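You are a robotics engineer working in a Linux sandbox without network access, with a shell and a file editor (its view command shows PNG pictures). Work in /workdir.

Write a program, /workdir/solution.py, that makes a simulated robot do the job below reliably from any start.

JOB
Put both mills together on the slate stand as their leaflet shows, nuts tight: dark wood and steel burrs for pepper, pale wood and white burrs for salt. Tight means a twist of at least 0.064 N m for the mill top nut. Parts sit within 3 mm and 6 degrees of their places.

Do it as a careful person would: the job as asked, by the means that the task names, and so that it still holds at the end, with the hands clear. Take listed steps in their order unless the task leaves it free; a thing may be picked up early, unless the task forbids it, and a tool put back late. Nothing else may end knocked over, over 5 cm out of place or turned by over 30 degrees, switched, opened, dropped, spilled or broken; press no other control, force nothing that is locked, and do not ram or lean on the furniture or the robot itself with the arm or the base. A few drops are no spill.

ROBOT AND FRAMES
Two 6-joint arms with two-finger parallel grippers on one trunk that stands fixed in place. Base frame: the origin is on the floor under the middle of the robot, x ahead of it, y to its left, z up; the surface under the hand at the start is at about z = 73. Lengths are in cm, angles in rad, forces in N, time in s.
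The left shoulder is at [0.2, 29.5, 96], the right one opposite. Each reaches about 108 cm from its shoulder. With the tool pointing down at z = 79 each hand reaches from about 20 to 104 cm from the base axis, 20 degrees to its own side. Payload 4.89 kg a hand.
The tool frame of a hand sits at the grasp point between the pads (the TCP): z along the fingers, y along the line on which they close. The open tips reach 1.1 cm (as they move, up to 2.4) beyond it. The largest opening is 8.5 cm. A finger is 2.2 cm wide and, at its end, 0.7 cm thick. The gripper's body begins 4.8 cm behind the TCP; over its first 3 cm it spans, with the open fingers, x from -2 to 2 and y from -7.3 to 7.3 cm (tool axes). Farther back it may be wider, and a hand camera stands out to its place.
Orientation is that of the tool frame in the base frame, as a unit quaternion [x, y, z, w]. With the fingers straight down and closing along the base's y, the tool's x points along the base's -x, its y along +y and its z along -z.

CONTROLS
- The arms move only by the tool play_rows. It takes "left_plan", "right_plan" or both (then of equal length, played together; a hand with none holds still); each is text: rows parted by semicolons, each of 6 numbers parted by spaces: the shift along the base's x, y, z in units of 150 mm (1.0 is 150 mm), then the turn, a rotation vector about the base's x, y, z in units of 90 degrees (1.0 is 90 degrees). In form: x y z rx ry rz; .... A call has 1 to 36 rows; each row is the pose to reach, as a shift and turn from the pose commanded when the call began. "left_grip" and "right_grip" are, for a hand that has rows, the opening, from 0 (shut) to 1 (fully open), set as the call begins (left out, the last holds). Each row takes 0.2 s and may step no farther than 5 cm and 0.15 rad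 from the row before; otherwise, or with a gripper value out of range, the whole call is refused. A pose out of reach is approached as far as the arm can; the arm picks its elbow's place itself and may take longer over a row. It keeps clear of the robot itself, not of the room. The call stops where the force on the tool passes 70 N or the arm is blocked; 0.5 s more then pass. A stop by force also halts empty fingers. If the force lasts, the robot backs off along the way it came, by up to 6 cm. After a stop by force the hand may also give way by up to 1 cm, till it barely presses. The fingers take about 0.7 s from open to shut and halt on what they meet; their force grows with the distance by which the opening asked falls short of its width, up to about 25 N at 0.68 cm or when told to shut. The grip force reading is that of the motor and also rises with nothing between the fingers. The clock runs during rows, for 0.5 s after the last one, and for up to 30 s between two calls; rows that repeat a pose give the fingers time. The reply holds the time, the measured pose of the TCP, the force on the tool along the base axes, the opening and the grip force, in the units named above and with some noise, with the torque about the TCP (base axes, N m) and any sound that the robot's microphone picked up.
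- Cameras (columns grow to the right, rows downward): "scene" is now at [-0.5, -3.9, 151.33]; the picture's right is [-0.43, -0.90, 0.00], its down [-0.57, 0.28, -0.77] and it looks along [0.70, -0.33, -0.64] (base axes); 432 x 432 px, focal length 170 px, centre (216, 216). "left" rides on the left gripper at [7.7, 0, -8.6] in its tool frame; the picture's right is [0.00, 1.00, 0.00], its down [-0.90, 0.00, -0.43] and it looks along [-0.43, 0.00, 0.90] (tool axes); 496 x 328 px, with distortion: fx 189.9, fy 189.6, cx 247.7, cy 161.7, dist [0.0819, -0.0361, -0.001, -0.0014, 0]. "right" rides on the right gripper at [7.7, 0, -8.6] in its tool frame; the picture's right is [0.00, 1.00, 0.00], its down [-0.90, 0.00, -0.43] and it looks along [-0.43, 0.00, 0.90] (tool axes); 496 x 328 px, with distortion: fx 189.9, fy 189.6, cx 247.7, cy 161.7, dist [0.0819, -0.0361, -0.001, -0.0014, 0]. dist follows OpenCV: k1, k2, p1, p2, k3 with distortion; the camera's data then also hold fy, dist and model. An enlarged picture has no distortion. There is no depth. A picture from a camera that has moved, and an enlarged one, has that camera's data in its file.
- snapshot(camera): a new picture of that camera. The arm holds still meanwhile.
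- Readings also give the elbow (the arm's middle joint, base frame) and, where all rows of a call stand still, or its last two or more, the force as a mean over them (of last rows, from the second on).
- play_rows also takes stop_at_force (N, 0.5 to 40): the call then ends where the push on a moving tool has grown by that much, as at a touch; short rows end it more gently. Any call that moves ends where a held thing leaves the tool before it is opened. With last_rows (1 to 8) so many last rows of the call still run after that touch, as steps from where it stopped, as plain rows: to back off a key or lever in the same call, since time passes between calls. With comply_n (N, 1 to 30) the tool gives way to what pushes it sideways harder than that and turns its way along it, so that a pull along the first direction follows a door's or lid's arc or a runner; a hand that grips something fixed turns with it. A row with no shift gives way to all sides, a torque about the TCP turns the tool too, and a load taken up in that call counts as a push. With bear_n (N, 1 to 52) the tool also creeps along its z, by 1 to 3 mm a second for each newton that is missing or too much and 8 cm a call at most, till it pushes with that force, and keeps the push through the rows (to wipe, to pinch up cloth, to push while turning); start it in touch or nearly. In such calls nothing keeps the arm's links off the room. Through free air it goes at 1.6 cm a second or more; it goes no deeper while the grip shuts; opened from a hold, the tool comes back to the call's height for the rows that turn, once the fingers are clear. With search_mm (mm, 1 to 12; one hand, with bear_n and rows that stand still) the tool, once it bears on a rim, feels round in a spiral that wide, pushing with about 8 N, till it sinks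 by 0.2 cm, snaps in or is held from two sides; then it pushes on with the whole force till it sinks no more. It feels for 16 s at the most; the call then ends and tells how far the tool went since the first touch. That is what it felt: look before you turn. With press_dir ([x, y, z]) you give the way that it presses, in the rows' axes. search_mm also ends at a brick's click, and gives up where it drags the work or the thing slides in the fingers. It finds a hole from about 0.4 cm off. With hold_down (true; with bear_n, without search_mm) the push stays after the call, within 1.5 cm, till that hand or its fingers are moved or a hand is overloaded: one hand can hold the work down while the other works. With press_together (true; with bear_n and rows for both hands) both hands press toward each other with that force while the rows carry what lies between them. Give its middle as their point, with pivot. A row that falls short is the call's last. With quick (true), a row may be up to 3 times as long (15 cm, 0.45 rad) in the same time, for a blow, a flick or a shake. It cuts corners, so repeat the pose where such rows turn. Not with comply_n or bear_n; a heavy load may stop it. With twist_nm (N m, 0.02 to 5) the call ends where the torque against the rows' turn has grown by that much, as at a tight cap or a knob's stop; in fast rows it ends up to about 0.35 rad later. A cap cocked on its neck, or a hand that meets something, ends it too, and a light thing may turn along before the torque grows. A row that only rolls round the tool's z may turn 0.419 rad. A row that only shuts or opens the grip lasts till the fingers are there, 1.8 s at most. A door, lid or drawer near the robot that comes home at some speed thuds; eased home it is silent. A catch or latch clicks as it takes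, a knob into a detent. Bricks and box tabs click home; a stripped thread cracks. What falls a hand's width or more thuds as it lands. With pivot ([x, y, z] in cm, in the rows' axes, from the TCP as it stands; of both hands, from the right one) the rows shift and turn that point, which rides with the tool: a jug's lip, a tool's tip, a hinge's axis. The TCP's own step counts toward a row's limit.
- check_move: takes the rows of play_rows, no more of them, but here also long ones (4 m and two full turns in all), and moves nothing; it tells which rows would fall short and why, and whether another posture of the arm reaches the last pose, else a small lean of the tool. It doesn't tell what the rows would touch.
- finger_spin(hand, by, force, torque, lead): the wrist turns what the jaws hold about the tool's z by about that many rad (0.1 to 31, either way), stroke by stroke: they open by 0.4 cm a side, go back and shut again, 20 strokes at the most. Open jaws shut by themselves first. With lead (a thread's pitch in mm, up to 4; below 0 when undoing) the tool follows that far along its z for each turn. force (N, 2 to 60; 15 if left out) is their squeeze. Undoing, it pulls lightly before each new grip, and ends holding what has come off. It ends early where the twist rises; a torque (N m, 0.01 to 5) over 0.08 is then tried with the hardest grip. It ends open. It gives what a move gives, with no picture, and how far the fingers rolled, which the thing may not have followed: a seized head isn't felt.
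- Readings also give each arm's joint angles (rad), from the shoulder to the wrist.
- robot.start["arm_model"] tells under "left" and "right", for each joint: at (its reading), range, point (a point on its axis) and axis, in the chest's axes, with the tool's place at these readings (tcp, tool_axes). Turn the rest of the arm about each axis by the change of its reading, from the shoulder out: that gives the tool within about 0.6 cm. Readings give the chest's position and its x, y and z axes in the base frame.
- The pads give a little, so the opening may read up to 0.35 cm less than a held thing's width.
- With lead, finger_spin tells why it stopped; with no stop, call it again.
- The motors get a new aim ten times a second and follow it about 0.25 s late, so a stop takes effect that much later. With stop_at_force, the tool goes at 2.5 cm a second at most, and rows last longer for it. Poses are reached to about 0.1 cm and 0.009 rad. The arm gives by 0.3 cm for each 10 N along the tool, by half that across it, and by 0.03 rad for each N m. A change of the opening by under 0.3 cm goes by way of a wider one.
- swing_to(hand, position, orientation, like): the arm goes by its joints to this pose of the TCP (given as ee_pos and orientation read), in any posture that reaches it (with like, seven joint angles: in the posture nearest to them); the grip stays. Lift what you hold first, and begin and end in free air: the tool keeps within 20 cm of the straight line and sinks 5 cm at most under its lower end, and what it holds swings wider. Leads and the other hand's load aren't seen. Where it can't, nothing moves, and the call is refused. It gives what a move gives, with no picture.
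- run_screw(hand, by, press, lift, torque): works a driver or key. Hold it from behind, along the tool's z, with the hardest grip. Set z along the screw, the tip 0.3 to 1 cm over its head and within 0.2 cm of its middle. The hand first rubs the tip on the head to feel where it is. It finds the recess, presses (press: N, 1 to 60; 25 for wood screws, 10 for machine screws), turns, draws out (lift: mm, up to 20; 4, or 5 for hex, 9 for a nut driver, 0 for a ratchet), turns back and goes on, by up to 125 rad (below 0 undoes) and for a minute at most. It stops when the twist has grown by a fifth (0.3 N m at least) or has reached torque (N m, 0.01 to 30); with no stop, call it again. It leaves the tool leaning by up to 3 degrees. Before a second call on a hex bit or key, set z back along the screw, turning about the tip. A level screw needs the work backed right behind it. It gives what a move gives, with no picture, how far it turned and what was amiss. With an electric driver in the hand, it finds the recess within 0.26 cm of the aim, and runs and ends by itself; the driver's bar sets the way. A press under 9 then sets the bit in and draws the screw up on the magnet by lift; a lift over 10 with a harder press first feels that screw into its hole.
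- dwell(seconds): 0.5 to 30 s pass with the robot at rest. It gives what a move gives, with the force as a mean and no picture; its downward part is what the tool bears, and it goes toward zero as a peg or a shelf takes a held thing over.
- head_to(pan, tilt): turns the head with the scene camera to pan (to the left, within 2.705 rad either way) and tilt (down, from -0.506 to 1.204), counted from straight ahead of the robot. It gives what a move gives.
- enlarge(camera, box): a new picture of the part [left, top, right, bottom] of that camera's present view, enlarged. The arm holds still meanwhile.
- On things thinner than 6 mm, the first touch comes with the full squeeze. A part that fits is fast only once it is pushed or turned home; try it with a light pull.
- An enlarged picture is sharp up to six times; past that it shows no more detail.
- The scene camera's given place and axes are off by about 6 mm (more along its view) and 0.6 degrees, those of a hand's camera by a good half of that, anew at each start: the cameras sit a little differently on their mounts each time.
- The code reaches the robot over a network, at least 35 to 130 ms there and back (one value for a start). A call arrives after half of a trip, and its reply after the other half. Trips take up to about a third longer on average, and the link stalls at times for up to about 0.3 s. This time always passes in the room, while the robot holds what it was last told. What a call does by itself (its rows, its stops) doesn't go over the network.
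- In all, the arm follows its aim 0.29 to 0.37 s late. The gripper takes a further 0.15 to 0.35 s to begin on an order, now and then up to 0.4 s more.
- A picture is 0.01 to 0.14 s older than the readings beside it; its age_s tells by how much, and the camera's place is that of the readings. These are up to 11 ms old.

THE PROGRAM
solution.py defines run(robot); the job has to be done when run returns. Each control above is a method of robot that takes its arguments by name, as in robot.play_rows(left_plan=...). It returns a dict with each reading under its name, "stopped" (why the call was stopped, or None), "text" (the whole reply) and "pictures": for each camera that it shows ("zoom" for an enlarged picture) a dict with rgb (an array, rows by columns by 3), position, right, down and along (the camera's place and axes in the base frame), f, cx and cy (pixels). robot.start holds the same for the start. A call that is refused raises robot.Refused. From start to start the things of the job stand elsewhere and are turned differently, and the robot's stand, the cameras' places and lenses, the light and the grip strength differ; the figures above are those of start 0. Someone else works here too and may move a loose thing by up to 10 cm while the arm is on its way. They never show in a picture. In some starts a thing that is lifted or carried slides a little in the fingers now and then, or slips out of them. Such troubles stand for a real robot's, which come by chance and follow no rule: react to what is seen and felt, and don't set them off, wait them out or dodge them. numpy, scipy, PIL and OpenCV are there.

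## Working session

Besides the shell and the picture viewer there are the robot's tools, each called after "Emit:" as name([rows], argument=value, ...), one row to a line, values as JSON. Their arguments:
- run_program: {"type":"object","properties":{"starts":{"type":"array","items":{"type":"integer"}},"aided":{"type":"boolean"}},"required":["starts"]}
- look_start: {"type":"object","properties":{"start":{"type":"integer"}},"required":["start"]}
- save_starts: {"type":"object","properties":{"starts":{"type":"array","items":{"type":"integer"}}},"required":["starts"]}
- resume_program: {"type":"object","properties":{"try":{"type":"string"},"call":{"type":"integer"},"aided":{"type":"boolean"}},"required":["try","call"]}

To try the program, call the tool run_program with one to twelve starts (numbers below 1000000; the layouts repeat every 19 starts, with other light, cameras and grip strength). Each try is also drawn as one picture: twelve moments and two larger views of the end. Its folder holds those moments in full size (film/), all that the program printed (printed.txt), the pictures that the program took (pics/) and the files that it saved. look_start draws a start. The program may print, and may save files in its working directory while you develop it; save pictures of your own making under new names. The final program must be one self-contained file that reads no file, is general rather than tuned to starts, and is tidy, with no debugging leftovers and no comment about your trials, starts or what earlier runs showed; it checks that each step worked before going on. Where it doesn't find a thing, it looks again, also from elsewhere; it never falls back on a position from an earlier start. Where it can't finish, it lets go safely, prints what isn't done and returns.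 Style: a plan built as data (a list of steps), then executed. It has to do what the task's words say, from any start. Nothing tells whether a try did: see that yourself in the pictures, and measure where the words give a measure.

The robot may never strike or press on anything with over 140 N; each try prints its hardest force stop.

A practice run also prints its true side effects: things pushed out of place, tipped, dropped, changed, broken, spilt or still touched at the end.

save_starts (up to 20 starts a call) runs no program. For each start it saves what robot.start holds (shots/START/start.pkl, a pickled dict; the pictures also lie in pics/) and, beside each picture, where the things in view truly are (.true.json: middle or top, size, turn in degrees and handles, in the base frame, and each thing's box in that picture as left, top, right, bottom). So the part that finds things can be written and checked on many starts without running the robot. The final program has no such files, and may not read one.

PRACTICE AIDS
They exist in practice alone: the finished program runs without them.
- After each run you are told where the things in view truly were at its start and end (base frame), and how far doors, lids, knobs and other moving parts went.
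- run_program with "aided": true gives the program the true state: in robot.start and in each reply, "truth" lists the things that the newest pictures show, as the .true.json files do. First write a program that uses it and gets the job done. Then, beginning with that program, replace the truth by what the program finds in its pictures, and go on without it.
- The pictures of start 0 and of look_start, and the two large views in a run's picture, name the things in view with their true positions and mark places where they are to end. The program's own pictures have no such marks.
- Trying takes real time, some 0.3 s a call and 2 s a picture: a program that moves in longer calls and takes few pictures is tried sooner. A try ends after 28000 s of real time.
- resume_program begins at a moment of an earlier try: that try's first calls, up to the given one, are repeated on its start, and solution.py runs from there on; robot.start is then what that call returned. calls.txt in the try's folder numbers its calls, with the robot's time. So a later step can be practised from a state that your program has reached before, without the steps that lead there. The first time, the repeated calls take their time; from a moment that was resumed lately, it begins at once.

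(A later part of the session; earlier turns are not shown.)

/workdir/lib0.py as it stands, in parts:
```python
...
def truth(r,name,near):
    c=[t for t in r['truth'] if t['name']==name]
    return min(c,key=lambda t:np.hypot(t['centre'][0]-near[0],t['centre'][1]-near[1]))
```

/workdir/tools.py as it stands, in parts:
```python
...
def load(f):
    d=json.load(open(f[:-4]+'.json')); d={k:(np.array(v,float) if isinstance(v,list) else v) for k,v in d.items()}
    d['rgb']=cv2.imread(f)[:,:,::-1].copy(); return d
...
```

Emit:
run_program(starts=[0,1,2,3,4,5,6,7,8,9,10,11], aided=true)

```text
start 0: the program ran to its end; ended at 37 s after 51 calls; force stops 0; side effects: none; picture: runs/010_start0/film.png
truly, at the start (base frame, cm): slate mill stand middle [66.5, -23.3, 74.6], turned -96.0 degrees; foot ring middle [60.2, -4.5, 73.8], turned -52.0 degrees; steel burr shaft middle [78.4, -11.5, 80.3], turned -85.0 degrees; steel burr ring middle [62.4, 4.5, 73.6], turned -76.0 degrees; burr spring middle [55.8, 13.3, 73.6], turned 3.0 degrees; pepper mill body middle [52.5, 3.9, 76.8], turned 72.0 degrees; top bearing middle [69.6, -7.7, 73.8], turned 70.0 degrees; pepper mill head middle [76.5, 7.4, 74.7], turned -17.0 degrees; foot ring middle [41.5, -46.5, 73.8], turned 132.0 degrees; ceramic burr shaft middle [78.1, -31.7, 80.3], turned -90.0 degrees; ceramic burr ring middle [56.3, -20.7, 73.6], turned -128.0 degrees; burr spring middle [51.7, -56.2, 74.1], turned -77.0 degrees; salt mill body middle [82.7, -47.6, 76.8], turned 177.0 degrees; top bearing middle [55.9, -49.3, 73.8], turned 117.0 degrees; salt mill head middle [60.9, -40.5, 74.7], turned -41.0 degrees; mill top nut middle [49.4, -23.1, 73.8], turned 92.0 degrees
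truly, at the end (base frame, cm): slate mill stand middle [66.5, -23.3, 74.6], turned -96.0 degrees; foot ring middle [60.2, -4.5, 73.8], turned -52.0 degrees; steel burr shaft middle [78.4, -11.5, 80.3], turned -85.0 degrees; steel burr ring middle [62.4, 4.5, 73.6], turned -76.0 degrees; burr spring middle [55.8, 13.3, 73.6], turned 3.0 degrees; pepper mill body middle [52.5, 3.9, 76.8], turned 72.0 degrees; top bearing middle [69.6, -7.7, 73.8], turned 70.0 degrees; pepper mill head middle [76.5, 7.4, 74.7], turned -17.0 degrees; foot ring middle [41.5, -46.5, 73.8], turned 132.0 degrees; ceramic burr shaft middle [78.1, -31.7, 80.3], turned -90.0 degrees; ceramic burr ring middle [56.3, -20.7, 73.6], turned -128.0 degrees; salt mill body middle [82.7, -47.6, 76.8], turned 177.0 degrees; top bearing middle [55.9, -49.3, 73.8], turned 117.0 degrees; salt mill head middle [60.9, -40.5, 74.7], turned -41.0 degrees; mill top nut middle [49.4, -23.1, 73.8], turned 92.0 degrees; mill top nut middle [68.3, -49.8, 73.8], turned -103.0 degrees
 right [ 60.95 -23.21  94.81] [0.004 0.004 0.002] w 8.51 f [ 0.7 -0.1 -0.3] m [ 0.    0.01 -0.02] gf 0.1 None t 20.2
 right [ 64.65 -18.08  92.43] [-0.0554 -0.0639 -1.2214] w 8.51 f [0.3 0.1 0.2] m [-0.01  0.01  0.  ] gf 0.0 None t 24.0
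 right [ 52.54 -13.52  94.64] [-0.1248 -0.4194 -0.6015] w 8.51 f [ 0.6  0.7 -0.2] m [-0.02  0.    0.03] gf 0.1 None t 26.8
 right [ 69.21 -23.15  92.25] [-0.002   0.4109 -0.004 ] w 8.51 f [-0.3  0.2 -0.1] m [-0.03 -0.02 -0.02] gf 0.0 None t 30.2
 right [ 64.64 -28.75  92.43] [ 0.0469 -0.0704  1.2259] w 8.51 f [0.4 0.3 0.2] m [0.01 0.01 0.02] gf 0.0 None t 34.0
 right [ 51.75 -30.16  95.28] [ 0.0852 -0.3915  0.4341] w 8.51 f [1.1 0.1 0.6] m [-0.02  0.02 -0.01] gf 0.0 None t 37.0

start 1: the program ran to its end; ended at 37 s after 51 calls; force stops 0; side effects: none; picture: runs/010_start1/film.png
truly, at the start (base frame, cm): slate mill stand middle [65.9, -22.9, 74.6], turned -93.0 degrees; foot ring middle [50.3, -17.6, 73.8], turned 127.0 degrees; steel burr shaft middle [75.4, -18.8, 80.3], turned -90.0 degrees; steel burr ring middle [61.8, -7.8, 73.6], turned 1.0 degrees; burr spring middle [47.3, -12.3, 74.1], turned 171.0 degrees; pepper mill body middle [60.1, 0.6, 76.8], turned 76.0 degrees; top bearing middle [68.0, -3.1, 73.8], turned 16.0 degrees; pepper mill head middle [49.5, 13.3, 74.7], turned -104.0 degrees; foot ring middle [47.4, -35.6, 73.8], turned 89.0 degrees; ceramic burr shaft middle [76.7, -28.7, 80.3], turned -90.0 degrees; ceramic burr ring middle [70.4, -36.9, 73.6], turned -173.0 degrees; burr spring middle [73.5, -30.2, 74.1], turned 150.0 degrees; salt mill body middle [41.8, -47.4, 76.8], turned 19.0 degrees; top bearing middle [55.6, -26.7, 73.8], turned -159.0 degrees; salt mill head middle [71.5, -47.3, 74.7], turned 21.0 degrees; mill top nut middle [46.2, -7.2, 73.8], turned 59.0 degrees
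truly, at the end (base frame, cm): slate mill stand middle [65.9, -22.9, 74.6], turned -93.0 degrees; foot ring middle [50.3, -17.6, 73.8], turned 127.0 degrees; steel burr shaft middle [75.4, -18.8, 80.3], turned -90.0 degrees; steel burr ring middle [61.8, -7.8, 73.6], turned 1.0 degrees; burr spring middle [47.3, -12.3, 74.1], turned 171.0 degrees; pepper mill body middle [60.1, 0.6, 76.8], turned 76.0 degrees; top bearing middle [68.0, -3.1, 73.8], turned 16.0 degrees; pepper mill head middle [49.5, 13.3, 74.7], turned -104.0 degrees; foot ring middle [47.4, -35.6, 73.8], turned 89.0 degrees; ceramic burr shaft middle [76.7, -28.7, 80.3], turned -90.0 degrees; ceramic burr ring middle [70.4, -36.9, 73.6], turned -173.0 degrees; burr spring middle [73.5, -30.2, 74.1], turned 150.0 degrees; salt mill body middle [41.8, -47.4, 76.8], turned 19.0 degrees; top bearing middle [55.6, -26.7, 73.8], turned -159.0 degrees; salt mill head middle [71.5, -47.3, 74.7], turned 21.0 degrees; mill top nut middle [46.2, -7.2, 73.8], turned 59.0 degrees
 right [ 60.78 -22.51  94.7 ] [0.004 0.004 0.002] w 8.52 f [ 0.1 -0.2  0.2] m [-0.01 -0.02  0.  ] gf 0.1 None t 19.8
 right [ 64.06 -17.83  92.6 ] [-0.049  -0.0682 -1.2259] w 8.52 f [-0.2 -0.2  0.2] m [ 0.02 -0.03 -0.01] gf 0.0 None t 23.6
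 right [ 51.77 -13.16  94.94] [-0.133  -0.4155 -0.5997] w 8.52 f [0.  0.  0.5] m [-0.01  0.    0.04] gf 0.1 None t 26.4
 right [ 68.81 -22.84  91.83] [ 0.002   0.4089 -0.002 ] w 8.52 f [ 0.  -0.5  0. ] m [0.01 0.02 0.  ] gf 0.1 None t 29.8
 right [ 63.89 -28.29  92.8 ] [ 0.049  -0.0682  1.2231] w 8.52 f [-0.7 -0.3 -0.7] m [-0.03  0.   -0.01] gf 0.1 None t 33.6
 right [ 51.23 -29.74  95.45] [ 0.0852 -0.3917  0.4282] w 8.52 f [0.1 0.1 0.4] m [ 0.01 -0.01  0.03] gf 0.0 None t 36.6

start 2: the program ran to its end; ended at 41 s after 51 calls; force stops 0; side effects: none; picture: runs/010_start2/film.png
truly, at the start (base frame, cm): slate mill stand middle [70.8, -25.5, 74.6], turned -96.0 degrees; foot ring middle [59.9, -21.9, 73.8], turned -176.0 degrees; steel burr shaft middle [81.7, -22.3, 80.3], turned -90.0 degrees; steel burr ring middle [66.7, -5.9, 73.6], turned 51.0 degrees; burr spring middle [77.5, 4.4, 74.1], turned 151.0 degrees; pepper mill body middle [50.7, 0.6, 76.8], turned 40.0 degrees; top bearing middle [78.7, -5.3, 73.8], turned 32.0 degrees; pepper mill head middle [46.4, -9.7, 74.7], turned 54.0 degrees; foot ring middle [47.3, -23.3, 73.8], turned -11.0 degrees; ceramic burr shaft middle [81.7, -33.7, 80.3], turned -90.0 degrees; ceramic burr ring middle [70.9, -49.6, 73.6], turned -67.0 degrees; burr spring middle [80.5, -53.5, 74.1], turned 158.0 degrees; salt mill body middle [49.4, -49.2, 76.8], turned 121.0 degrees; top bearing middle [57.6, -44.9, 73.8], turned 34.0 degrees; salt mill head middle [87.1, -59.2, 74.7], turned -163.0 degrees; mill top nut middle [48.9, -15.9, 73.8], turned -9.0 degrees
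truly, at the end (base frame, cm): slate mill stand middle [70.8, -25.5, 74.6], turned -96.0 degrees; foot ring middle [59.9, -21.9, 73.8], turned -176.0 degrees; steel burr shaft middle [81.7, -22.3, 80.3], turned -90.0 degrees; steel burr ring middle [66.7, -5.9, 73.6], turned 51.0 degrees; burr spring middle [77.5, 4.4, 74.1], turned 151.0 degrees; pepper mill body middle [50.7, 0.6, 76.8], turned 40.0 degrees; top bearing middle [78.7, -5.3, 73.8], turned 32.0 degrees; pepper mill head middle [46.4, -9.7, 74.7], turned 54.0 degrees; foot ring middle [47.3, -23.3, 73.8], turned -11.0 degrees; ceramic burr shaft middle [81.7, -33.7, 80.3], turned -90.0 degrees; ceramic burr ring middle [70.9, -49.6, 73.6], turned -67.0 degrees; burr spring middle [80.5, -53.5, 74.1], turned 158.0 degrees; salt mill body middle [49.4, -49.2, 76.8], turned 121.0 degrees; top bearing middle [57.6, -44.9, 73.8], turned 34.0 degrees; salt mill head middle [87.1, -59.2, 74.7], turned -163.0 degrees; mill top nut middle [48.9, -15.9, 73.8], turned -9.0 degrees
 right [ 65.78 -25.45  94.75] [0.002 0.004 0.002] w 8.5 f [ 0.  -0.7 -0.8] m [-0.01  0.   -0.01] gf 0.0 None t 22.5
 right [ 68.94 -20.31  92.59] [-0.0512 -0.0682 -1.2214] w 8.5 f [-0.3  0.6  0.5] m [-0.03 -0.01 -0.01] gf 0.0 None t 26.6
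 right [ 56.84 -15.66  94.58] [-0.1269 -0.4197 -0.606 ] w 8.5 f [-0.4  0.3 -0.7] m [ 0.02 -0.03  0.  ] gf 0.0 None t 29.6
 right [ 73.54 -25.64  92.22] [0.     0.4109 0.004 ] w 8.5 f [-0.5  0.2 -0.1] m [-0.01  0.01  0.02] gf 0.0 None t 33.2
 right [ 68.89 -30.78  92.61] [ 0.0468 -0.0724  1.2175] w 8.5 f [0.1 0.1 0.5] m [-0.01 -0.01  0.03] gf 0.0 None t 37.3
 right [ 56.01 -32.38  95.25] [ 0.0873 -0.3917  0.4405] w 8.5 f [ 0.2  0.8 -0.4] m [0.   0.04 0.01] gf 0.0 None t 40.5

start 3: the program ran to its end; ended at 39 s after 51 calls; force stops 0; side effects: none; picture: runs/010_start3/film.png
truly, at the start (base frame, cm): slate mill stand middle [68.1, -32.3, 74.6], turned -86.0 degrees; foot ring middle [46.5, -41.8, 73.8], turned 29.0 degrees; steel burr ring middle [51.9, -9.4, 73.6], turned 0.0 degrees; burr spring middle [63.9, -4.9, 74.1], turned -83.0 degrees; pepper mill body middle [80.3, -4.8, 76.8], turned -148.0 degrees; top bearing middle [60.9, -17.3, 73.8], turned -20.0 degrees; pepper mill head middle [50.7, -30.1, 74.7], turned -35.0 degrees; foot ring middle [57.1, -40.1, 73.8], turned -133.0 degrees; ceramic burr shaft middle [78.7, -38.5, 80.3], turned -94.0 degrees; ceramic burr ring middle [44.9, -57.7, 73.6], turned -124.0 degrees; burr spring middle [77.4, -29.1, 74.1], turned 38.0 degrees; salt mill body middle [66.8, -59.0, 76.8], turned 62.0 degrees; top bearing middle [62.2, -51.2, 73.8], turned 159.0 degrees; salt mill head middle [75.8, -59.0, 74.7], turned 67.0 degrees; mill top nut middle [69.8, -10.9, 73.8], turned -28.0 degrees; mill top nut middle [57.2, -67.5, 73.8], turned -125.0 degrees
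truly, at the end (base frame, cm): slate mill stand middle [68.1, -32.3, 74.6], turned -86.0 degrees; foot ring middle [46.5, -41.8, 73.8], turned 29.0 degrees; steel burr shaft middle [81.7, -27.3, 80.3], turned -90.0 degrees; steel burr ring middle [51.9, -9.4, 73.6], turned 0.0 degrees; burr spring middle [63.9, -4.9, 74.1], turned -83.0 degrees; pepper mill body middle [80.3, -4.8, 76.8], turned -148.0 degrees; top bearing middle [60.9, -17.3, 73.8], turned -20.0 degrees; pepper mill head middle [50.7, -30.1, 74.7], turned -35.0 degrees; foot ring middle [57.1, -40.1, 73.8], turned -133.0 degrees; ceramic burr shaft middle [78.7, -38.5, 80.3], turned -94.0 degrees; ceramic burr ring middle [44.9, -57.7, 73.6], turned -124.0 degrees; burr spring middle [77.4, -29.1, 74.1], turned 38.0 degrees; salt mill body middle [66.8, -59.0, 76.8], turned 62.0 degrees; top bearing middle [62.2, -51.2, 73.8], turned 159.0 degrees; salt mill head middle [75.8, -59.0, 74.7], turned 67.0 degrees; mill top nut middle [69.8, -10.9, 73.8], turned -28.0 degrees
 right [ 62.79 -32.56  94.61] [-0.004  0.006  0.   ] w 8.51 f [0.2 0.  0.4] m [-0.01  0.02 -0.03] gf 0.1 None t 21.3
 right [ 66.46 -26.9   92.69] [-0.0426 -0.0724 -1.2231] w 8.51 f [0.2 0.9 0.6] m [ 0.    0.01 -0.02] gf 0.1 None t 25.1
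 right [ 54.35 -22.87  94.62] [-0.1371 -0.4175 -0.5976] w 8.51 f [ 0.4 -0.6  0.7] m [0.   0.02 0.02] gf 0.0 None t 28.0
 right [ 70.72 -31.99  92.11] [ 0.006   0.4089 -0.002 ] w 8.51 f [ 0.1 -0.2  0.2] m [-0.01  0.   -0.02] gf 0.1 None t 31.5
 right [ 66.08 -37.77  92.67] [ 0.0447 -0.0767  1.2202] w 8.51 f [ 0.1 -0.1 -0.2] m [-0.04 -0.01  0.02] gf 0.0 None t 35.3
 right [ 53.26 -39.12  95.39] [ 0.0873 -0.3896  0.4322] w 8.51 f [ 0.1 -0.4 -0.2] m [-0.02  0.02 -0.02] gf 0.0 None t 38.4

start 4: the program ran to its end; ended at 42 s after 51 calls; force stops 0; side effects: none; picture: runs/010_start4/film.png
truly, at the start (base frame, cm): slate mill stand middle [72.8, -24.0, 74.6], turned -92.0 degrees; foot ring middle [62.7, -10.3, 73.8], turned 95.0 degrees; steel burr shaft middle [86.7, -17.3, 80.3], turned -90.0 degrees; steel burr ring middle [62.2, -35.4, 73.6], turned 117.0 degrees; burr spring middle [56.7, -2.8, 74.1], turned -167.0 degrees; pepper mill body middle [65.1, -2.5, 76.8], turned 158.0 degrees; top bearing middle [72.5, -10.3, 73.8], turned 29.0 degrees; pepper mill head middle [61.0, -23.2, 74.7], turned 175.0 degrees; foot ring middle [70.0, -42.3, 73.8], turned -66.0 degrees; ceramic burr shaft middle [86.4, -27.9, 80.3], turned -88.0 degrees; ceramic burr ring middle [48.1, -35.8, 73.6], turned -162.0 degrees; burr spring middle [82.0, -14.4, 74.1], turned 52.0 degrees; salt mill body middle [52.4, -54.8, 76.8], turned -56.0 degrees; top bearing middle [75.1, -58.9, 73.8], turned 149.0 degrees; salt mill head middle [98.5, -48.0, 74.7], turned 57.0 degrees; mill top nut middle [55.3, -25.2, 73.8], turned 21.0 degrees
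truly, at the end (base frame, cm): slate mill stand middle [72.8, -24.0, 74.6], turned -92.0 degrees; foot ring middle [62.7, -10.3, 73.8], turned 95.0 degrees; steel burr shaft middle [86.7, -17.3, 80.3], turned -90.0 degrees; steel burr ring middle [62.2, -35.4, 73.6], turned 117.0 degrees; burr spring middle [56.7, -2.8, 74.1], turned -167.0 degrees; pepper mill body middle [65.1, -2.5, 76.8], turned 158.0 degrees; top bearing middle [72.5, -10.3, 73.8], turned 29.0 degrees; pepper mill head middle [61.0, -23.2, 74.7], turned 175.0 degrees; foot ring middle [70.0, -42.3, 73.8], turned -66.0 degrees; ceramic burr shaft middle [86.4, -27.9, 80.3], turned -88.0 degrees; ceramic burr ring middle [48.1, -35.8, 73.6], turned -162.0 degrees; burr spring middle [82.0, -14.4, 74.1], turned 52.0 degrees; salt mill body middle [52.4, -54.8, 76.8], turned -56.0 degrees; top bearing middle [75.1, -58.9, 73.8], turned 149.0 degrees; salt mill head middle [98.5, -48.0, 74.7], turned 57.0 degrees; mill top nut middle [55.3, -25.2, 73.8], turned 21.0 degrees
 right [ 67.84 -24.09  94.8 ] [0.002 0.004 0.002] w 8.52 f [ 0.4 -0.5  0.1] m [-0.02  0.01  0.  ] gf 0.0 None t 23.3
 right [ 70.79 -18.76  92.39] [-0.0554 -0.0682 -1.2214] w 8.52 f [ 0.9  0.4 -0.2] m [-0.03 -0.02 -0.04] gf 0.1 None t 27.3
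 right [ 58.89 -14.29  94.91] [-0.1269 -0.4134 -0.6037] w 8.52 f [ 0.5 -0.4 -0.2] m [ 0.03  0.   -0.01] gf 0.0 None t 30.3
 right [ 75.37 -24.04  92.19] [0.002  0.4026 0.    ] w 8.52 f [ 0.7  0.4 -0.5] m [0.02 0.01 0.  ] gf 0.0 None t 34.0
 right [ 70.95 -29.21  92.46] [ 0.0405 -0.0639  1.2204] w 8.52 f [-0.4  0.  -0.5] m [0.02 0.   0.  ] gf 0.1 None t 38.0
 right [ 57.97 -30.88  95.24] [ 0.0872 -0.3936  0.4321] w 8.52 f [ 0.2 -0.1 -0.1] m [-0.02  0.01  0.  ] gf 0.1 None t 41.2

start 5: the program ran to its end; ended at 40 s after 51 calls; force stops 0; side effects: none; picture: runs/010_start5/film.png
truly, at the start (base frame, cm): slate mill stand middle [56.9, -21.1, 74.6], turned -91.0 degrees; foot ring middle [49.2, 4.8, 73.8], turned -145.0 degrees; steel burr shaft middle [71.1, -17.8, 80.3], turned -82.0 degrees; steel burr ring middle [59.2, -0.2, 73.6], turned 63.0 degrees; burr spring middle [66.4, -31.0, 74.1], turned 17.0 degrees; pepper mill body middle [72.8, 4.6, 76.8], turned 43.0 degrees; top bearing middle [42.1, -18.6, 73.8], turned -5.0 degrees; pepper mill head middle [38.4, 2.1, 74.7], turned -56.0 degrees; foot ring middle [61.5, -50.2, 73.8], turned 155.0 degrees; ceramic burr shaft middle [70.9, -27.6, 80.3], turned -88.0 degrees; ceramic burr ring middle [63.1, -39.9, 73.6], turned -10.0 degrees; salt mill body middle [37.0, -47.2, 76.8], turned -18.0 degrees; top bearing middle [54.7, -45.9, 73.8], turned -9.0 degrees; salt mill head middle [31.6, -25.6, 74.7], turned 118.0 degrees; mill top nut middle [40.0, -24.4, 73.8], turned -48.0 degrees; mill top nut middle [55.5, -38.9, 73.8], turned -75.0 degrees
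truly, at the end (base frame, cm): slate mill stand middle [56.9, -21.1, 74.6], turned -91.0 degrees; foot ring middle [49.2, 4.8, 73.8], turned -145.0 degrees; steel burr shaft middle [71.1, -17.8, 80.3], turned -82.0 degrees; steel burr ring middle [59.2, -0.2, 73.6], turned 63.0 degrees; burr spring middle [66.4, -31.0, 74.1], turned 17.0 degrees; pepper mill body middle [72.8, 4.6, 76.8], turned 43.0 degrees; top bearing middle [42.1, -18.6, 73.8], turned -5.0 degrees; pepper mill head middle [38.4, 2.1, 74.7], turned -56.0 degrees; foot ring middle [61.5, -50.2, 73.8], turned 155.0 degrees; ceramic burr shaft middle [70.9, -27.6, 80.3], turned -88.0 degrees; ceramic burr ring middle [63.1, -39.9, 73.6], turned -10.0 degrees; salt mill body middle [37.0, -47.2, 76.8], turned -18.0 degrees; top bearing middle [54.7, -45.9, 73.8], turned -9.0 degrees; salt mill head middle [31.6, -25.6, 74.7], turned 118.0 degrees; mill top nut middle [40.0, -24.4, 73.8], turned -48.0 degrees; mill top nut middle [55.5, -38.9, 73.8], turned -75.0 degrees
 right [ 51.72 -20.95  94.71] [0.002 0.006 0.   ] w 8.54 f [-0.2 -0.6 -0.1] m [-0.02 -0.04  0.01] gf 0.1 None t 21.9
 right [ 55.11 -15.92  92.58] [-0.049  -0.0704 -1.2258] w 8.54 f [0.2 0.1 1.1] m [-0.01 -0.01  0.01] gf 0.1 None t 25.9
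 right [ 42.89 -11.28  94.66] [-0.133  -0.4133 -0.6036] w 8.54 f [ 0.5  0.5 -0.6] m [ 0.03  0.07 -0.01] gf 0.1 None t 28.9
 right [ 59.59 -20.95  92.28] [0.     0.4046 0.002 ] w 8.54 f [0.1 0.3 0.5] m [0.   0.   0.02] gf 0.0 None t 32.5
 right [ 54.99 -26.46  92.39] [ 0.049  -0.0703  1.2231] w 8.54 f [-0.4 -0.1  0. ] m [ 0.01 -0.03  0.02] gf 0.2 None t 36.5
 right [ 42.28 -28.15  95.46] [ 0.0873 -0.3856  0.4343] w 8.54 f [0.6 0.6 0.1] m [-0.01  0.02  0.02] gf 0.1 None t 39.7

start 6: the program ran to its end; ended at 38 s after 51 calls; force stops 0; side effects: none; picture: runs/010_start6/film.png
truly, at the start (base frame, cm): slate mill stand middle [66.2, -22.8, 74.6], turned -100.0 degrees; foot ring middle [54.0, -33.6, 73.8], turned 174.0 degrees; steel burr shaft middle [77.5, -16.3, 80.3], turned -89.0 degrees; steel burr ring middle [75.0, 4.3, 73.6], turned 9.0 degrees; burr spring middle [65.2, -37.2, 74.1], turned -11.0 degrees; pepper mill body middle [77.7, 15.8, 76.8], turned 124.0 degrees; top bearing middle [71.4, -2.9, 73.8], turned 111.0 degrees; pepper mill head middle [44.5, -5.8, 74.7], turned -39.0 degrees; foot ring middle [60.8, -5.2, 73.8], turned -165.0 degrees; ceramic burr shaft middle [77.9, -29.4, 80.3], turned -90.0 degrees; ceramic burr ring middle [51.3, -16.0, 73.6], turned 95.0 degrees; burr spring middle [73.9, -59.3, 74.1], turned 59.0 degrees; salt mill body middle [71.7, -45.1, 76.8], turned -99.0 degrees; top bearing middle [38.4, -50.9, 73.8], turned -18.0 degrees; salt mill head middle [53.9, -44.4, 74.7], turned -16.0 degrees; mill top nut middle [45.6, -18.2, 73.8], turned -7.0 degrees
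truly, at the end (base frame, cm): slate mill stand middle [66.2, -22.8, 74.6], turned -100.0 degrees; foot ring middle [54.0, -33.6, 73.8], turned 174.0 degrees; steel burr shaft middle [77.5, -16.3, 80.3], turned -89.0 degrees; steel burr ring middle [75.0, 4.3, 73.6], turned 9.0 degrees; burr spring middle [65.2, -37.2, 74.1], turned -11.0 degrees; pepper mill body middle [77.7, 15.8, 76.8], turned 124.0 degrees; top bearing middle [71.4, -2.9, 73.8], turned 111.0 degrees; pepper mill head middle [44.5, -5.8, 74.7], turned -39.0 degrees; foot ring middle [60.8, -5.2, 73.8], turned -165.0 degrees; ceramic burr shaft middle [77.9, -29.4, 80.3], turned -90.0 degrees; ceramic burr ring middle [51.3, -16.0, 73.6], turned 95.0 degrees; burr spring middle [73.9, -59.3, 74.1], turned 59.0 degrees; salt mill body middle [71.7, -45.1, 76.8], turned -99.0 degrees; top bearing middle [38.4, -50.9, 73.8], turned -18.0 degrees; salt mill head middle [53.9, -44.4, 74.7], turned -16.0 degrees; mill top nut middle [45.6, -18.2, 73.8], turned -7.0 degrees
 right [ 61.12 -22.71  94.92] [-0.002  0.01   0.   ] w 8.52 f [0.3 0.9 0. ] m [-0.01  0.   -0.01] gf 0.0 None t 20.5
 right [ 64.35 -17.49  92.42] [-0.0469 -0.0746 -1.2214] w 8.52 f [ 0.9  0.9 -0.3] m [ 0.03 -0.03 -0.04] gf 0.0 None t 24.5
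 right [ 52.31 -13.    94.67] [-0.135  -0.4154 -0.6016] w 8.52 f [0.6 0.2 0.1] m [0.01 0.   0.01] gf 0.0 None t 27.4
 right [ 68.76 -22.91  92.47] [ 0.006   0.4089 -0.004 ] w 8.52 f [-0.3  0.2 -0.6] m [0.01 0.01 0.  ] gf 0.0 None t 30.9
 right [ 64.45 -27.98  92.36] [ 0.0426 -0.0745  1.2203] w 8.52 f [-0.5 -0.7 -0.5] m [0.02 0.   0.  ] gf 0.1 None t 34.7
 right [ 51.36 -29.71  95.38] [ 0.0873 -0.3876  0.4342] w 8.52 f [ 0.  -0.1 -0.3] m [-0.05  0.   -0.02] gf 0.0 None t 37.8

start 7: the program ran to its end; ended at 38 s after 51 calls; force stops 0; side effects: none; picture: runs/010_start7/film.png
truly, at the start (base frame, cm): slate mill stand middle [56.4, -25.7, 74.6], turned -90.0 degrees; foot ring middle [42.9, -19.9, 73.8], turned 74.0 degrees; steel burr shaft middle [65.1, -27.3, 80.3], turned -94.0 degrees; steel burr ring middle [64.1, -41.0, 73.6], turned 41.0 degrees; burr spring middle [48.6, -24.3, 74.1], turned 148.0 degrees; pepper mill body middle [56.5, -10.8, 76.8], turned -121.0 degrees; top bearing middle [47.3, -29.5, 73.8], turned -85.0 degrees; pepper mill head middle [47.5, -2.0, 74.7], turned 82.0 degrees; foot ring middle [48.7, -52.7, 73.8], turned -71.0 degrees; ceramic burr shaft middle [73.2, -38.2, 80.3], turned -89.0 degrees; ceramic burr ring middle [40.6, -60.2, 73.6], turned 158.0 degrees; burr spring middle [56.4, -46.4, 74.1], turned 88.0 degrees; salt mill body middle [66.3, -57.4, 76.8], turned 7.0 degrees; top bearing middle [36.2, -30.1, 73.8], turned 62.0 degrees; salt mill head middle [49.0, -44.5, 74.7], turned 119.0 degrees; mill top nut middle [69.7, -9.8, 73.8], turned 64.0 degrees
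truly, at the end (base frame, cm): slate mill stand middle [56.4, -25.7, 74.6], turned -90.0 degrees; foot ring middle [42.9, -19.9, 73.8], turned 74.0 degrees; steel burr shaft middle [65.1, -27.3, 80.3], turned -94.0 degrees; steel burr ring middle [64.1, -41.0, 73.6], turned 41.0 degrees; burr spring middle [48.6, -24.3, 74.1], turned 148.0 degrees; pepper mill body middle [56.5, -10.8, 76.8], turned -121.0 degrees; top bearing middle [47.3, -29.5, 73.8], turned -85.0 degrees; pepper mill head middle [47.5, -2.0, 74.7], turned 82.0 degrees; foot ring middle [48.7, -52.7, 73.8], turned -71.0 degrees; ceramic burr shaft middle [73.2, -38.2, 80.3], turned -89.0 degrees; ceramic burr ring middle [40.6, -60.2, 73.6], turned 158.0 degrees; burr spring middle [56.4, -46.4, 74.1], turned 88.0 degrees; salt mill body middle [66.3, -57.4, 76.8], turned 7.0 degrees; top bearing middle [36.2, -30.1, 73.8], turned 62.0 degrees; salt mill head middle [49.0, -44.5, 74.7], turned 119.0 degrees; mill top nut middle [69.7, -9.8, 73.8], turned 64.0 degrees
 right [ 51.45 -25.82  94.62] [-0.004  0.006  0.002] w 8.5 f [ 0.5 -0.1 -0.5] m [ 0.   -0.01  0.01] gf 0.0 None t 20.6
 right [ 54.32 -20.36  92.56] [-0.0469 -0.0703 -1.2186] w 8.5 f [-0.3  0.2 -0.1] m [-0.03  0.01 -0.02] gf 0.0 None t 24.4
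 right [ 42.68 -15.9   94.76] [-0.129  -0.4157 -0.6042] w 8.5 f [ 0.7  0.2 -0.6] m [ 0.    0.03 -0.03] gf 0.0 None t 27.3
 right [ 58.95 -25.65  92.35] [0.     0.4026 0.    ] w 8.5 f [-0.3  0.4  0.6] m [ 0.03 -0.02  0.03] gf 0.0 None t 30.7
 right [ 54.53 -31.07  92.37] [ 0.049  -0.0639  1.2203] w 8.5 f [0.1 0.2 0.4] m [ 0.01 -0.04  0.  ] gf 0.1 None t 34.6
 right [ 41.69 -32.62  95.24] [ 0.0852 -0.3917  0.4282] w 8.5 f [ 0.1 -0.1 -0.2] m [-0.01 -0.02 -0.01] gf 0.1 None t 37.6

start 8: the program ran to its end; ended at 38 s after 51 calls; force stops 0; side effects: none; picture: runs/010_start8/film.png
truly, at the start (base frame, cm): slate mill stand middle [64.5, -28.0, 74.6], turned -90.0 degrees; foot ring middle [57.5, 13.2, 73.8], turned 175.0 degrees; steel burr shaft middle [75.6, -23.2, 80.3], turned -86.0 degrees; steel burr ring middle [84.3, 5.4, 73.6], turned 6.0 degrees; burr spring middle [72.7, -36.4, 74.1], turned 6.0 degrees; pepper mill body middle [40.5, -26.8, 76.8], turned 160.0 degrees; top bearing middle [65.9, -6.7, 73.8], turned 114.0 degrees; pepper mill head middle [67.0, 11.2, 74.7], turned 150.0 degrees; foot ring middle [56.8, -10.0, 73.8], turned -138.0 degrees; ceramic burr shaft middle [76.7, -33.7, 80.3], turned -90.0 degrees; ceramic burr ring middle [68.4, -13.3, 73.6], turned 73.0 degrees; burr spring middle [61.6, -45.1, 74.1], turned -147.0 degrees; salt mill body middle [47.5, -48.8, 76.8], turned 73.0 degrees; top bearing middle [48.8, -32.2, 73.8], turned -6.0 degrees; salt mill head middle [48.7, -40.6, 74.7], turned 56.0 degrees; mill top nut middle [52.0, 0.7, 73.8], turned 171.0 degrees
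truly, at the end (base frame, cm): slate mill stand middle [64.5, -28.0, 74.6], turned -90.0 degrees; foot ring middle [57.5, 13.2, 73.8], turned 175.0 degrees; steel burr shaft middle [75.6, -23.2, 80.3], turned -86.0 degrees; steel burr ring middle [84.3, 5.4, 73.6], turned 6.0 degrees; burr spring middle [72.7, -36.4, 74.1], turned 6.0 degrees; pepper mill body middle [40.5, -26.8, 76.8], turned 160.0 degrees; top bearing middle [65.9, -6.7, 73.8], turned 114.0 degrees; pepper mill head middle [67.0, 11.2, 74.7], turned 150.0 degrees; foot ring middle [56.8, -10.0, 73.8], turned -138.0 degrees; ceramic burr shaft middle [76.7, -33.7, 80.3], turned -90.0 degrees; ceramic burr ring middle [68.4, -13.3, 73.6], turned 73.0 degrees; burr spring middle [61.6, -45.1, 74.1], turned -147.0 degrees; salt mill body middle [47.5, -48.8, 76.8], turned 73.0 degrees; top bearing middle [48.8, -32.2, 73.8], turned -6.0 degrees; salt mill head middle [48.7, -40.6, 74.7], turned 56.0 degrees; mill top nut middle [52.0, 0.7, 73.8], turned 171.0 degrees
 right [ 59.71 -28.2   94.7 ] [-0.002  0.006  0.   ] w 8.54 f [0.4 0.1 0. ] m [ 0.01  0.   -0.03] gf 0.1 None t 20.4
 right [ 62.36 -22.65  92.66] [-0.0447 -0.0703 -1.2203] w 8.54 f [ 0.   0.3 -0.4] m [-0.02  0.01  0.01] gf 0.1 None t 24.2
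 right [ 50.67 -18.18  94.48] [-0.1351 -0.4177 -0.604 ] w 8.54 f [ 0.1 -0.3  0.4] m [-0.01 -0.02 -0.01] gf 0.1 None t 27.1
 right [ 67.17 -27.98  92.45] [0.004  0.4089 0.    ] w 8.54 f [-0.5 -0.2  0.2] m [ 0.04  0.04 -0.03] gf 0.1 None t 30.5
 right [ 62.59 -33.35  92.47] [ 0.0447 -0.0724  1.2186] w 8.54 f [-0.6 -0.1 -0.1] m [-0.01  0.01  0.04] gf 0.0 None t 34.4
 right [ 49.79 -34.93  95.33] [ 0.0873 -0.3919  0.4365] w 8.54 f [0.  0.1 0.1] m [-0.01  0.02  0.  ] gf 0.1 None t 37.4

start 9: the program ran to its end; ended at 40 s after 51 calls; force stops 0; side effects: none; picture: runs/010_start9/film.png
truly, at the start (base frame, cm): slate mill stand middle [52.6, -31.0, 74.6], turned 3.0 degrees; foot ring middle [58.1, -14.2, 73.8], turned -121.0 degrees; steel burr shaft middle [74.9, -33.1, 80.3], turned -88.0 degrees; steel burr ring middle [68.1, -44.9, 73.6], turned -81.0 degrees; burr spring middle [62.9, -8.1, 74.1], turned 36.0 degrees; pepper mill body middle [75.7, -16.9, 76.8], turned -180.0 degrees; top bearing middle [69.9, -11.3, 73.8], turned 73.0 degrees; pepper mill head middle [38.2, -28.1, 74.7], turned 63.0 degrees; foot ring middle [54.1, -50.1, 73.8], turned 172.0 degrees; ceramic burr shaft middle [76.0, -45.1, 80.3], turned -89.0 degrees; ceramic burr ring middle [67.0, -35.1, 73.6], turned 113.0 degrees; burr spring middle [68.7, -52.4, 74.1], turned -18.0 degrees; salt mill body middle [55.1, -66.6, 76.8], turned 151.0 degrees; top bearing middle [68.9, -59.6, 73.8], turned -113.0 degrees; salt mill head middle [82.6, -66.0, 74.7], turned 75.0 degrees; mill top nut middle [67.3, -1.7, 73.8], turned 127.0 degrees
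truly, at the end (base frame, cm): slate mill stand middle [52.6, -31.0, 74.6], turned 3.0 degrees; foot ring middle [58.1, -14.2, 73.8], turned -121.0 degrees; steel burr shaft middle [74.9, -33.1, 80.3], turned -88.0 degrees; steel burr ring middle [68.1, -44.9, 73.6], turned -81.0 degrees; burr spring middle [62.9, -8.1, 74.1], turned 36.0 degrees; pepper mill body middle [75.7, -16.9, 76.8], turned -180.0 degrees; top bearing middle [69.9, -11.3, 73.8], turned 73.0 degrees; pepper mill head middle [38.2, -28.1, 74.7], turned 63.0 degrees; foot ring middle [54.1, -50.1, 73.8], turned 172.0 degrees; ceramic burr shaft middle [76.0, -45.1, 80.3], turned -89.0 degrees; ceramic burr ring middle [67.0, -35.1, 73.6], turned 113.0 degrees; burr spring middle [68.7, -52.4, 74.1], turned -18.0 degrees; salt mill body middle [55.1, -66.6, 76.8], turned 151.0 degrees; top bearing middle [68.9, -59.6, 73.8], turned -113.0 degrees; salt mill head middle [82.6, -66.0, 74.7], turned 75.0 degrees; mill top nut middle [67.3, -1.7, 73.8], turned 127.0 degrees
 right [ 47.45 -31.08  94.64] [-0.004  0.004  0.002] w 8.52 f [ 0.1 -0.1  0.1] m [0.02 0.01 0.02] gf 0.1 None t 21.9
 right [ 50.81 -25.56  92.61] [-0.0447 -0.0703 -1.2247] w 8.52 f [-0.9 -0.7 -1. ] m [-0.01  0.02  0.01] gf 0.0 None t 25.9
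 right [ 38.59 -21.44  94.66] [-0.133  -0.4195 -0.5995] w 8.52 f [-0.6 -0.3 -0.4] m [0.   0.01 0.02] gf 0.2 None t 28.8
 right [ 55.37 -30.86  92.37] [0.002  0.4109 0.002 ] w 8.52 f [-0.9 -0.5 -1.3] m [ 0.    0.01 -0.02] gf 0.1 None t 32.4
 right [ 50.74 -36.33  92.34] [ 0.0468 -0.0639  1.2159] w 8.52 f [-0.1  0.5  0.1] m [-0.01 -0.01  0.01] gf 0.1 None t 36.3
 right [ 37.85 -37.8   95.42] [ 0.0893 -0.3959  0.4344] w 8.52 f [-0.1 -0.1 -0.2] m [0.   0.03 0.01] gf 0.1 None t 39.4

start 10: the program ran to its end; ended at 40 s after 51 calls; force stops 0; side effects: none; picture: runs/010_start10/film.png
truly, at the start (base frame, cm): slate mill stand middle [60.8, -28.7, 74.6], turned -83.0 degrees; foot ring middle [45.3, -22.3, 73.8], turned -106.0 degrees; steel burr shaft middle [70.7, -23.6, 80.3], turned -92.0 degrees; steel burr ring middle [35.5, -20.0, 73.6], turned 148.0 degrees; burr spring middle [47.1, -28.0, 74.1], turned 126.0 degrees; pepper mill body middle [70.4, -6.5, 76.8], turned 18.0 degrees; top bearing middle [71.7, 9.5, 73.8], turned 128.0 degrees; pepper mill head middle [49.2, -3.3, 74.7], turned -108.0 degrees; foot ring middle [44.1, -44.5, 73.8], turned -102.0 degrees; ceramic burr shaft middle [71.2, -34.6, 80.3], turned -94.0 degrees; ceramic burr ring middle [59.8, -14.1, 73.6], turned 11.0 degrees; burr spring middle [72.0, -49.8, 74.1], turned -58.0 degrees; salt mill body middle [69.0, -57.2, 76.8], turned 1.0 degrees; top bearing middle [66.9, -51.2, 73.8], turned 16.0 degrees; salt mill head middle [35.9, -27.7, 74.7], turned -124.0 degrees; mill top nut middle [58.3, -6.7, 73.8], turned -83.0 degrees
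truly, at the end (base frame, cm): slate mill stand middle [60.8, -28.7, 74.6], turned -83.0 degrees; foot ring middle [45.3, -22.3, 73.8], turned -106.0 degrees; steel burr shaft middle [70.7, -23.6, 80.3], turned -92.0 degrees; steel burr ring middle [35.5, -20.0, 73.6], turned 148.0 degrees; burr spring middle [47.1, -28.0, 74.1], turned 126.0 degrees; pepper mill body middle [70.4, -6.5, 76.8], turned 18.0 degrees; top bearing middle [71.7, 9.5, 73.8], turned 128.0 degrees; pepper mill head middle [49.2, -3.3, 74.7], turned -108.0 degrees; foot ring middle [44.1, -44.5, 73.8], turned -102.0 degrees; ceramic burr shaft middle [71.2, -34.6, 80.3], turned -94.0 degrees; ceramic burr ring middle [59.8, -14.1, 73.6], turned 11.0 degrees; burr spring middle [72.0, -49.8, 74.1], turned -58.0 degrees; salt mill body middle [69.0, -57.2, 76.8], turned 1.0 degrees; top bearing middle [66.9, -51.2, 73.8], turned 16.0 degrees; salt mill head middle [35.9, -27.7, 74.7], turned -124.0 degrees; mill top nut middle [58.3, -6.7, 73.8], turned -83.0 degrees
 right [ 56.16 -28.33  94.84] [-0.004  0.006  0.002] w 8.5 f [-1.2 -0.4 -0.1] m [-0.02  0.03  0.01] gf 0.0 None t 22.5
 right [ 58.49 -23.46  92.37] [-0.0426 -0.0724 -1.2203] w 8.5 f [ 0.2 -0.4 -0.1] m [ 0.01 -0.01  0.01] gf 0.1 None t 26.4
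 right [ 46.93 -19.13  94.76] [-0.1372 -0.4197 -0.602 ] w 8.5 f [ 0.4 -0.3 -0.9] m [0.01 0.   0.01] gf 0.1 None t 29.4
 right [ 63.51 -28.54  92.38] [ 0.      0.4089 -0.006 ] w 8.5 f [-0.1  0.1  0.3] m [-0.03  0.    0.  ] gf 0.0 None t 32.9
 right [ 58.82 -33.94  92.44] [ 0.0511 -0.0682  1.2231] w 8.5 f [-0.5 -0.6 -0.4] m [0.   0.   0.01] gf 0.1 None t 36.9
 right [ 46.09 -35.73  95.35] [ 0.0811 -0.3853  0.4319] w 8.5 f [-0.1  0.2  0.1] m [ 0.01 -0.03 -0.02] gf 0.0 None t 40.0

start 11: the program ran to its end; ended at 37 s after 51 calls; force stops 0; side effects: none; picture: runs/010_start11/film.png
truly, at the start (base frame, cm): slate mill stand middle [47.1, -24.6, 74.6], turned 4.0 degrees; foot ring middle [61.3, -10.9, 73.8], turned -22.0 degrees; steel burr shaft middle [71.7, -22.3, 80.3], turned -90.0 degrees; steel burr ring middle [66.9, -3.7, 73.6], turned 7.0 degrees; burr spring middle [63.2, -42.7, 74.1], turned -103.0 degrees; pepper mill body middle [62.3, 6.2, 76.8], turned -13.0 degrees; top bearing middle [42.9, -1.6, 73.8], turned 74.0 degrees; pepper mill head middle [45.0, -10.3, 74.7], turned -81.0 degrees; foot ring middle [48.3, -41.3, 73.8], turned -102.0 degrees; ceramic burr shaft middle [71.7, -33.7, 80.3], turned -90.0 degrees; ceramic burr ring middle [64.8, -19.1, 73.6], turned -17.0 degrees; burr spring middle [48.2, -55.5, 74.1], turned 7.0 degrees; salt mill body middle [68.5, -59.0, 76.8], turned 119.0 degrees; top bearing middle [57.5, -37.7, 73.8], turned -122.0 degrees; salt mill head middle [38.4, -45.2, 74.7], turned 81.0 degrees; mill top nut middle [78.4, -1.2, 73.8], turned -156.0 degrees
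truly, at the end (base frame, cm): slate mill stand middle [47.1, -24.6, 74.6], turned 4.0 degrees; foot ring middle [61.3, -10.9, 73.8], turned -22.0 degrees; steel burr shaft middle [71.7, -22.3, 80.3], turned -90.0 degrees; steel burr ring middle [66.9, -3.7, 73.6], turned 7.0 degrees; burr spring middle [63.2, -42.7, 74.1], turned -103.0 degrees; pepper mill body middle [62.3, 6.2, 76.8], turned -13.0 degrees; top bearing middle [42.9, -1.6, 73.8], turned 74.0 degrees; pepper mill head middle [45.0, -10.3, 74.7], turned -81.0 degrees; foot ring middle [48.3, -41.3, 73.8], turned -102.0 degrees; ceramic burr shaft middle [71.7, -33.7, 80.3], turned -90.0 degrees; ceramic burr ring middle [64.8, -19.1, 73.6], turned -17.0 degrees; burr spring middle [48.2, -55.5, 74.1], turned 7.0 degrees; salt mill body middle [68.5, -59.0, 76.8], turned 119.0 degrees; top bearing middle [57.5, -37.7, 73.8], turned -122.0 degrees; salt mill head middle [38.4, -45.2, 74.7], turned 81.0 degrees; mill top nut middle [78.4, -1.2, 73.8], turned -156.0 degrees
 right [ 42.04 -24.54  94.81] [-0.004  0.004  0.002] w 8.52 f [ 0.4 -0.1 -0.6] m [-0.02 -0.04  0.02] gf 0.1 None t 19.8
 right [ 45.26 -19.39  92.4 ] [-0.0405 -0.0682 -1.2204] w 8.52 f [0.2 0.2 0.4] m [-0.02  0.02 -0.02] gf 0.1 None t 23.6
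 right [ 33.17 -14.79  94.68] [-0.1351 -0.4196 -0.6058] w 8.52 f [-0.3  0.7  0.1] m [ 0.   -0.01 -0.03] gf 0.1 None t 26.4
 right [ 49.8  -24.57  92.16] [0.002 0.407 0.   ] w 8.52 f [-0.6 -0.1  0.1] m [ 0.01 -0.01 -0.02] gf 0.0 None t 29.7
 right [ 45.17 -29.96  92.58] [ 0.0511 -0.0724  1.223 ] w 8.52 f [0.1 0.2 0. ] m [-0.04 -0.01  0.03] gf 0.1 None t 33.5
 right [ 32.32 -31.51  95.31] [ 0.0853 -0.3877  0.4303] w 8.52 f [-0.7  0.2  0.6] m [-0.01 -0.02  0.  ] gf 0.1 None t 36.5
```

```bash
cd /workdir; ls runs | tail -12; python3 - <<'E'
import glob,pickle
for f in sorted(glob.glob('runs/010*/truth.pkl')): print(f,len(pickle.load(open(f,'rb'))))
E
```

```text
010_start0
010_start1
010_start10
010_start11
010_start2
010_start3
010_start4
010_start5
010_start6
010_start7
010_start8
010_start9
runs/010_start0/truth.pkl 16
runs/010_start1/truth.pkl 16
runs/010_start10/truth.pkl 16
runs/010_start11/truth.pkl 16
runs/010_start2/truth.pkl 16
runs/010_start3/truth.pkl 17
runs/010_start4/truth.pkl 17
runs/010_start5/truth.pkl 17
runs/010_start6/truth.pkl 16
runs/010_start7/truth.pkl 16
runs/010_start8/truth.pkl 16
runs/010_start9/truth.pkl 16
```

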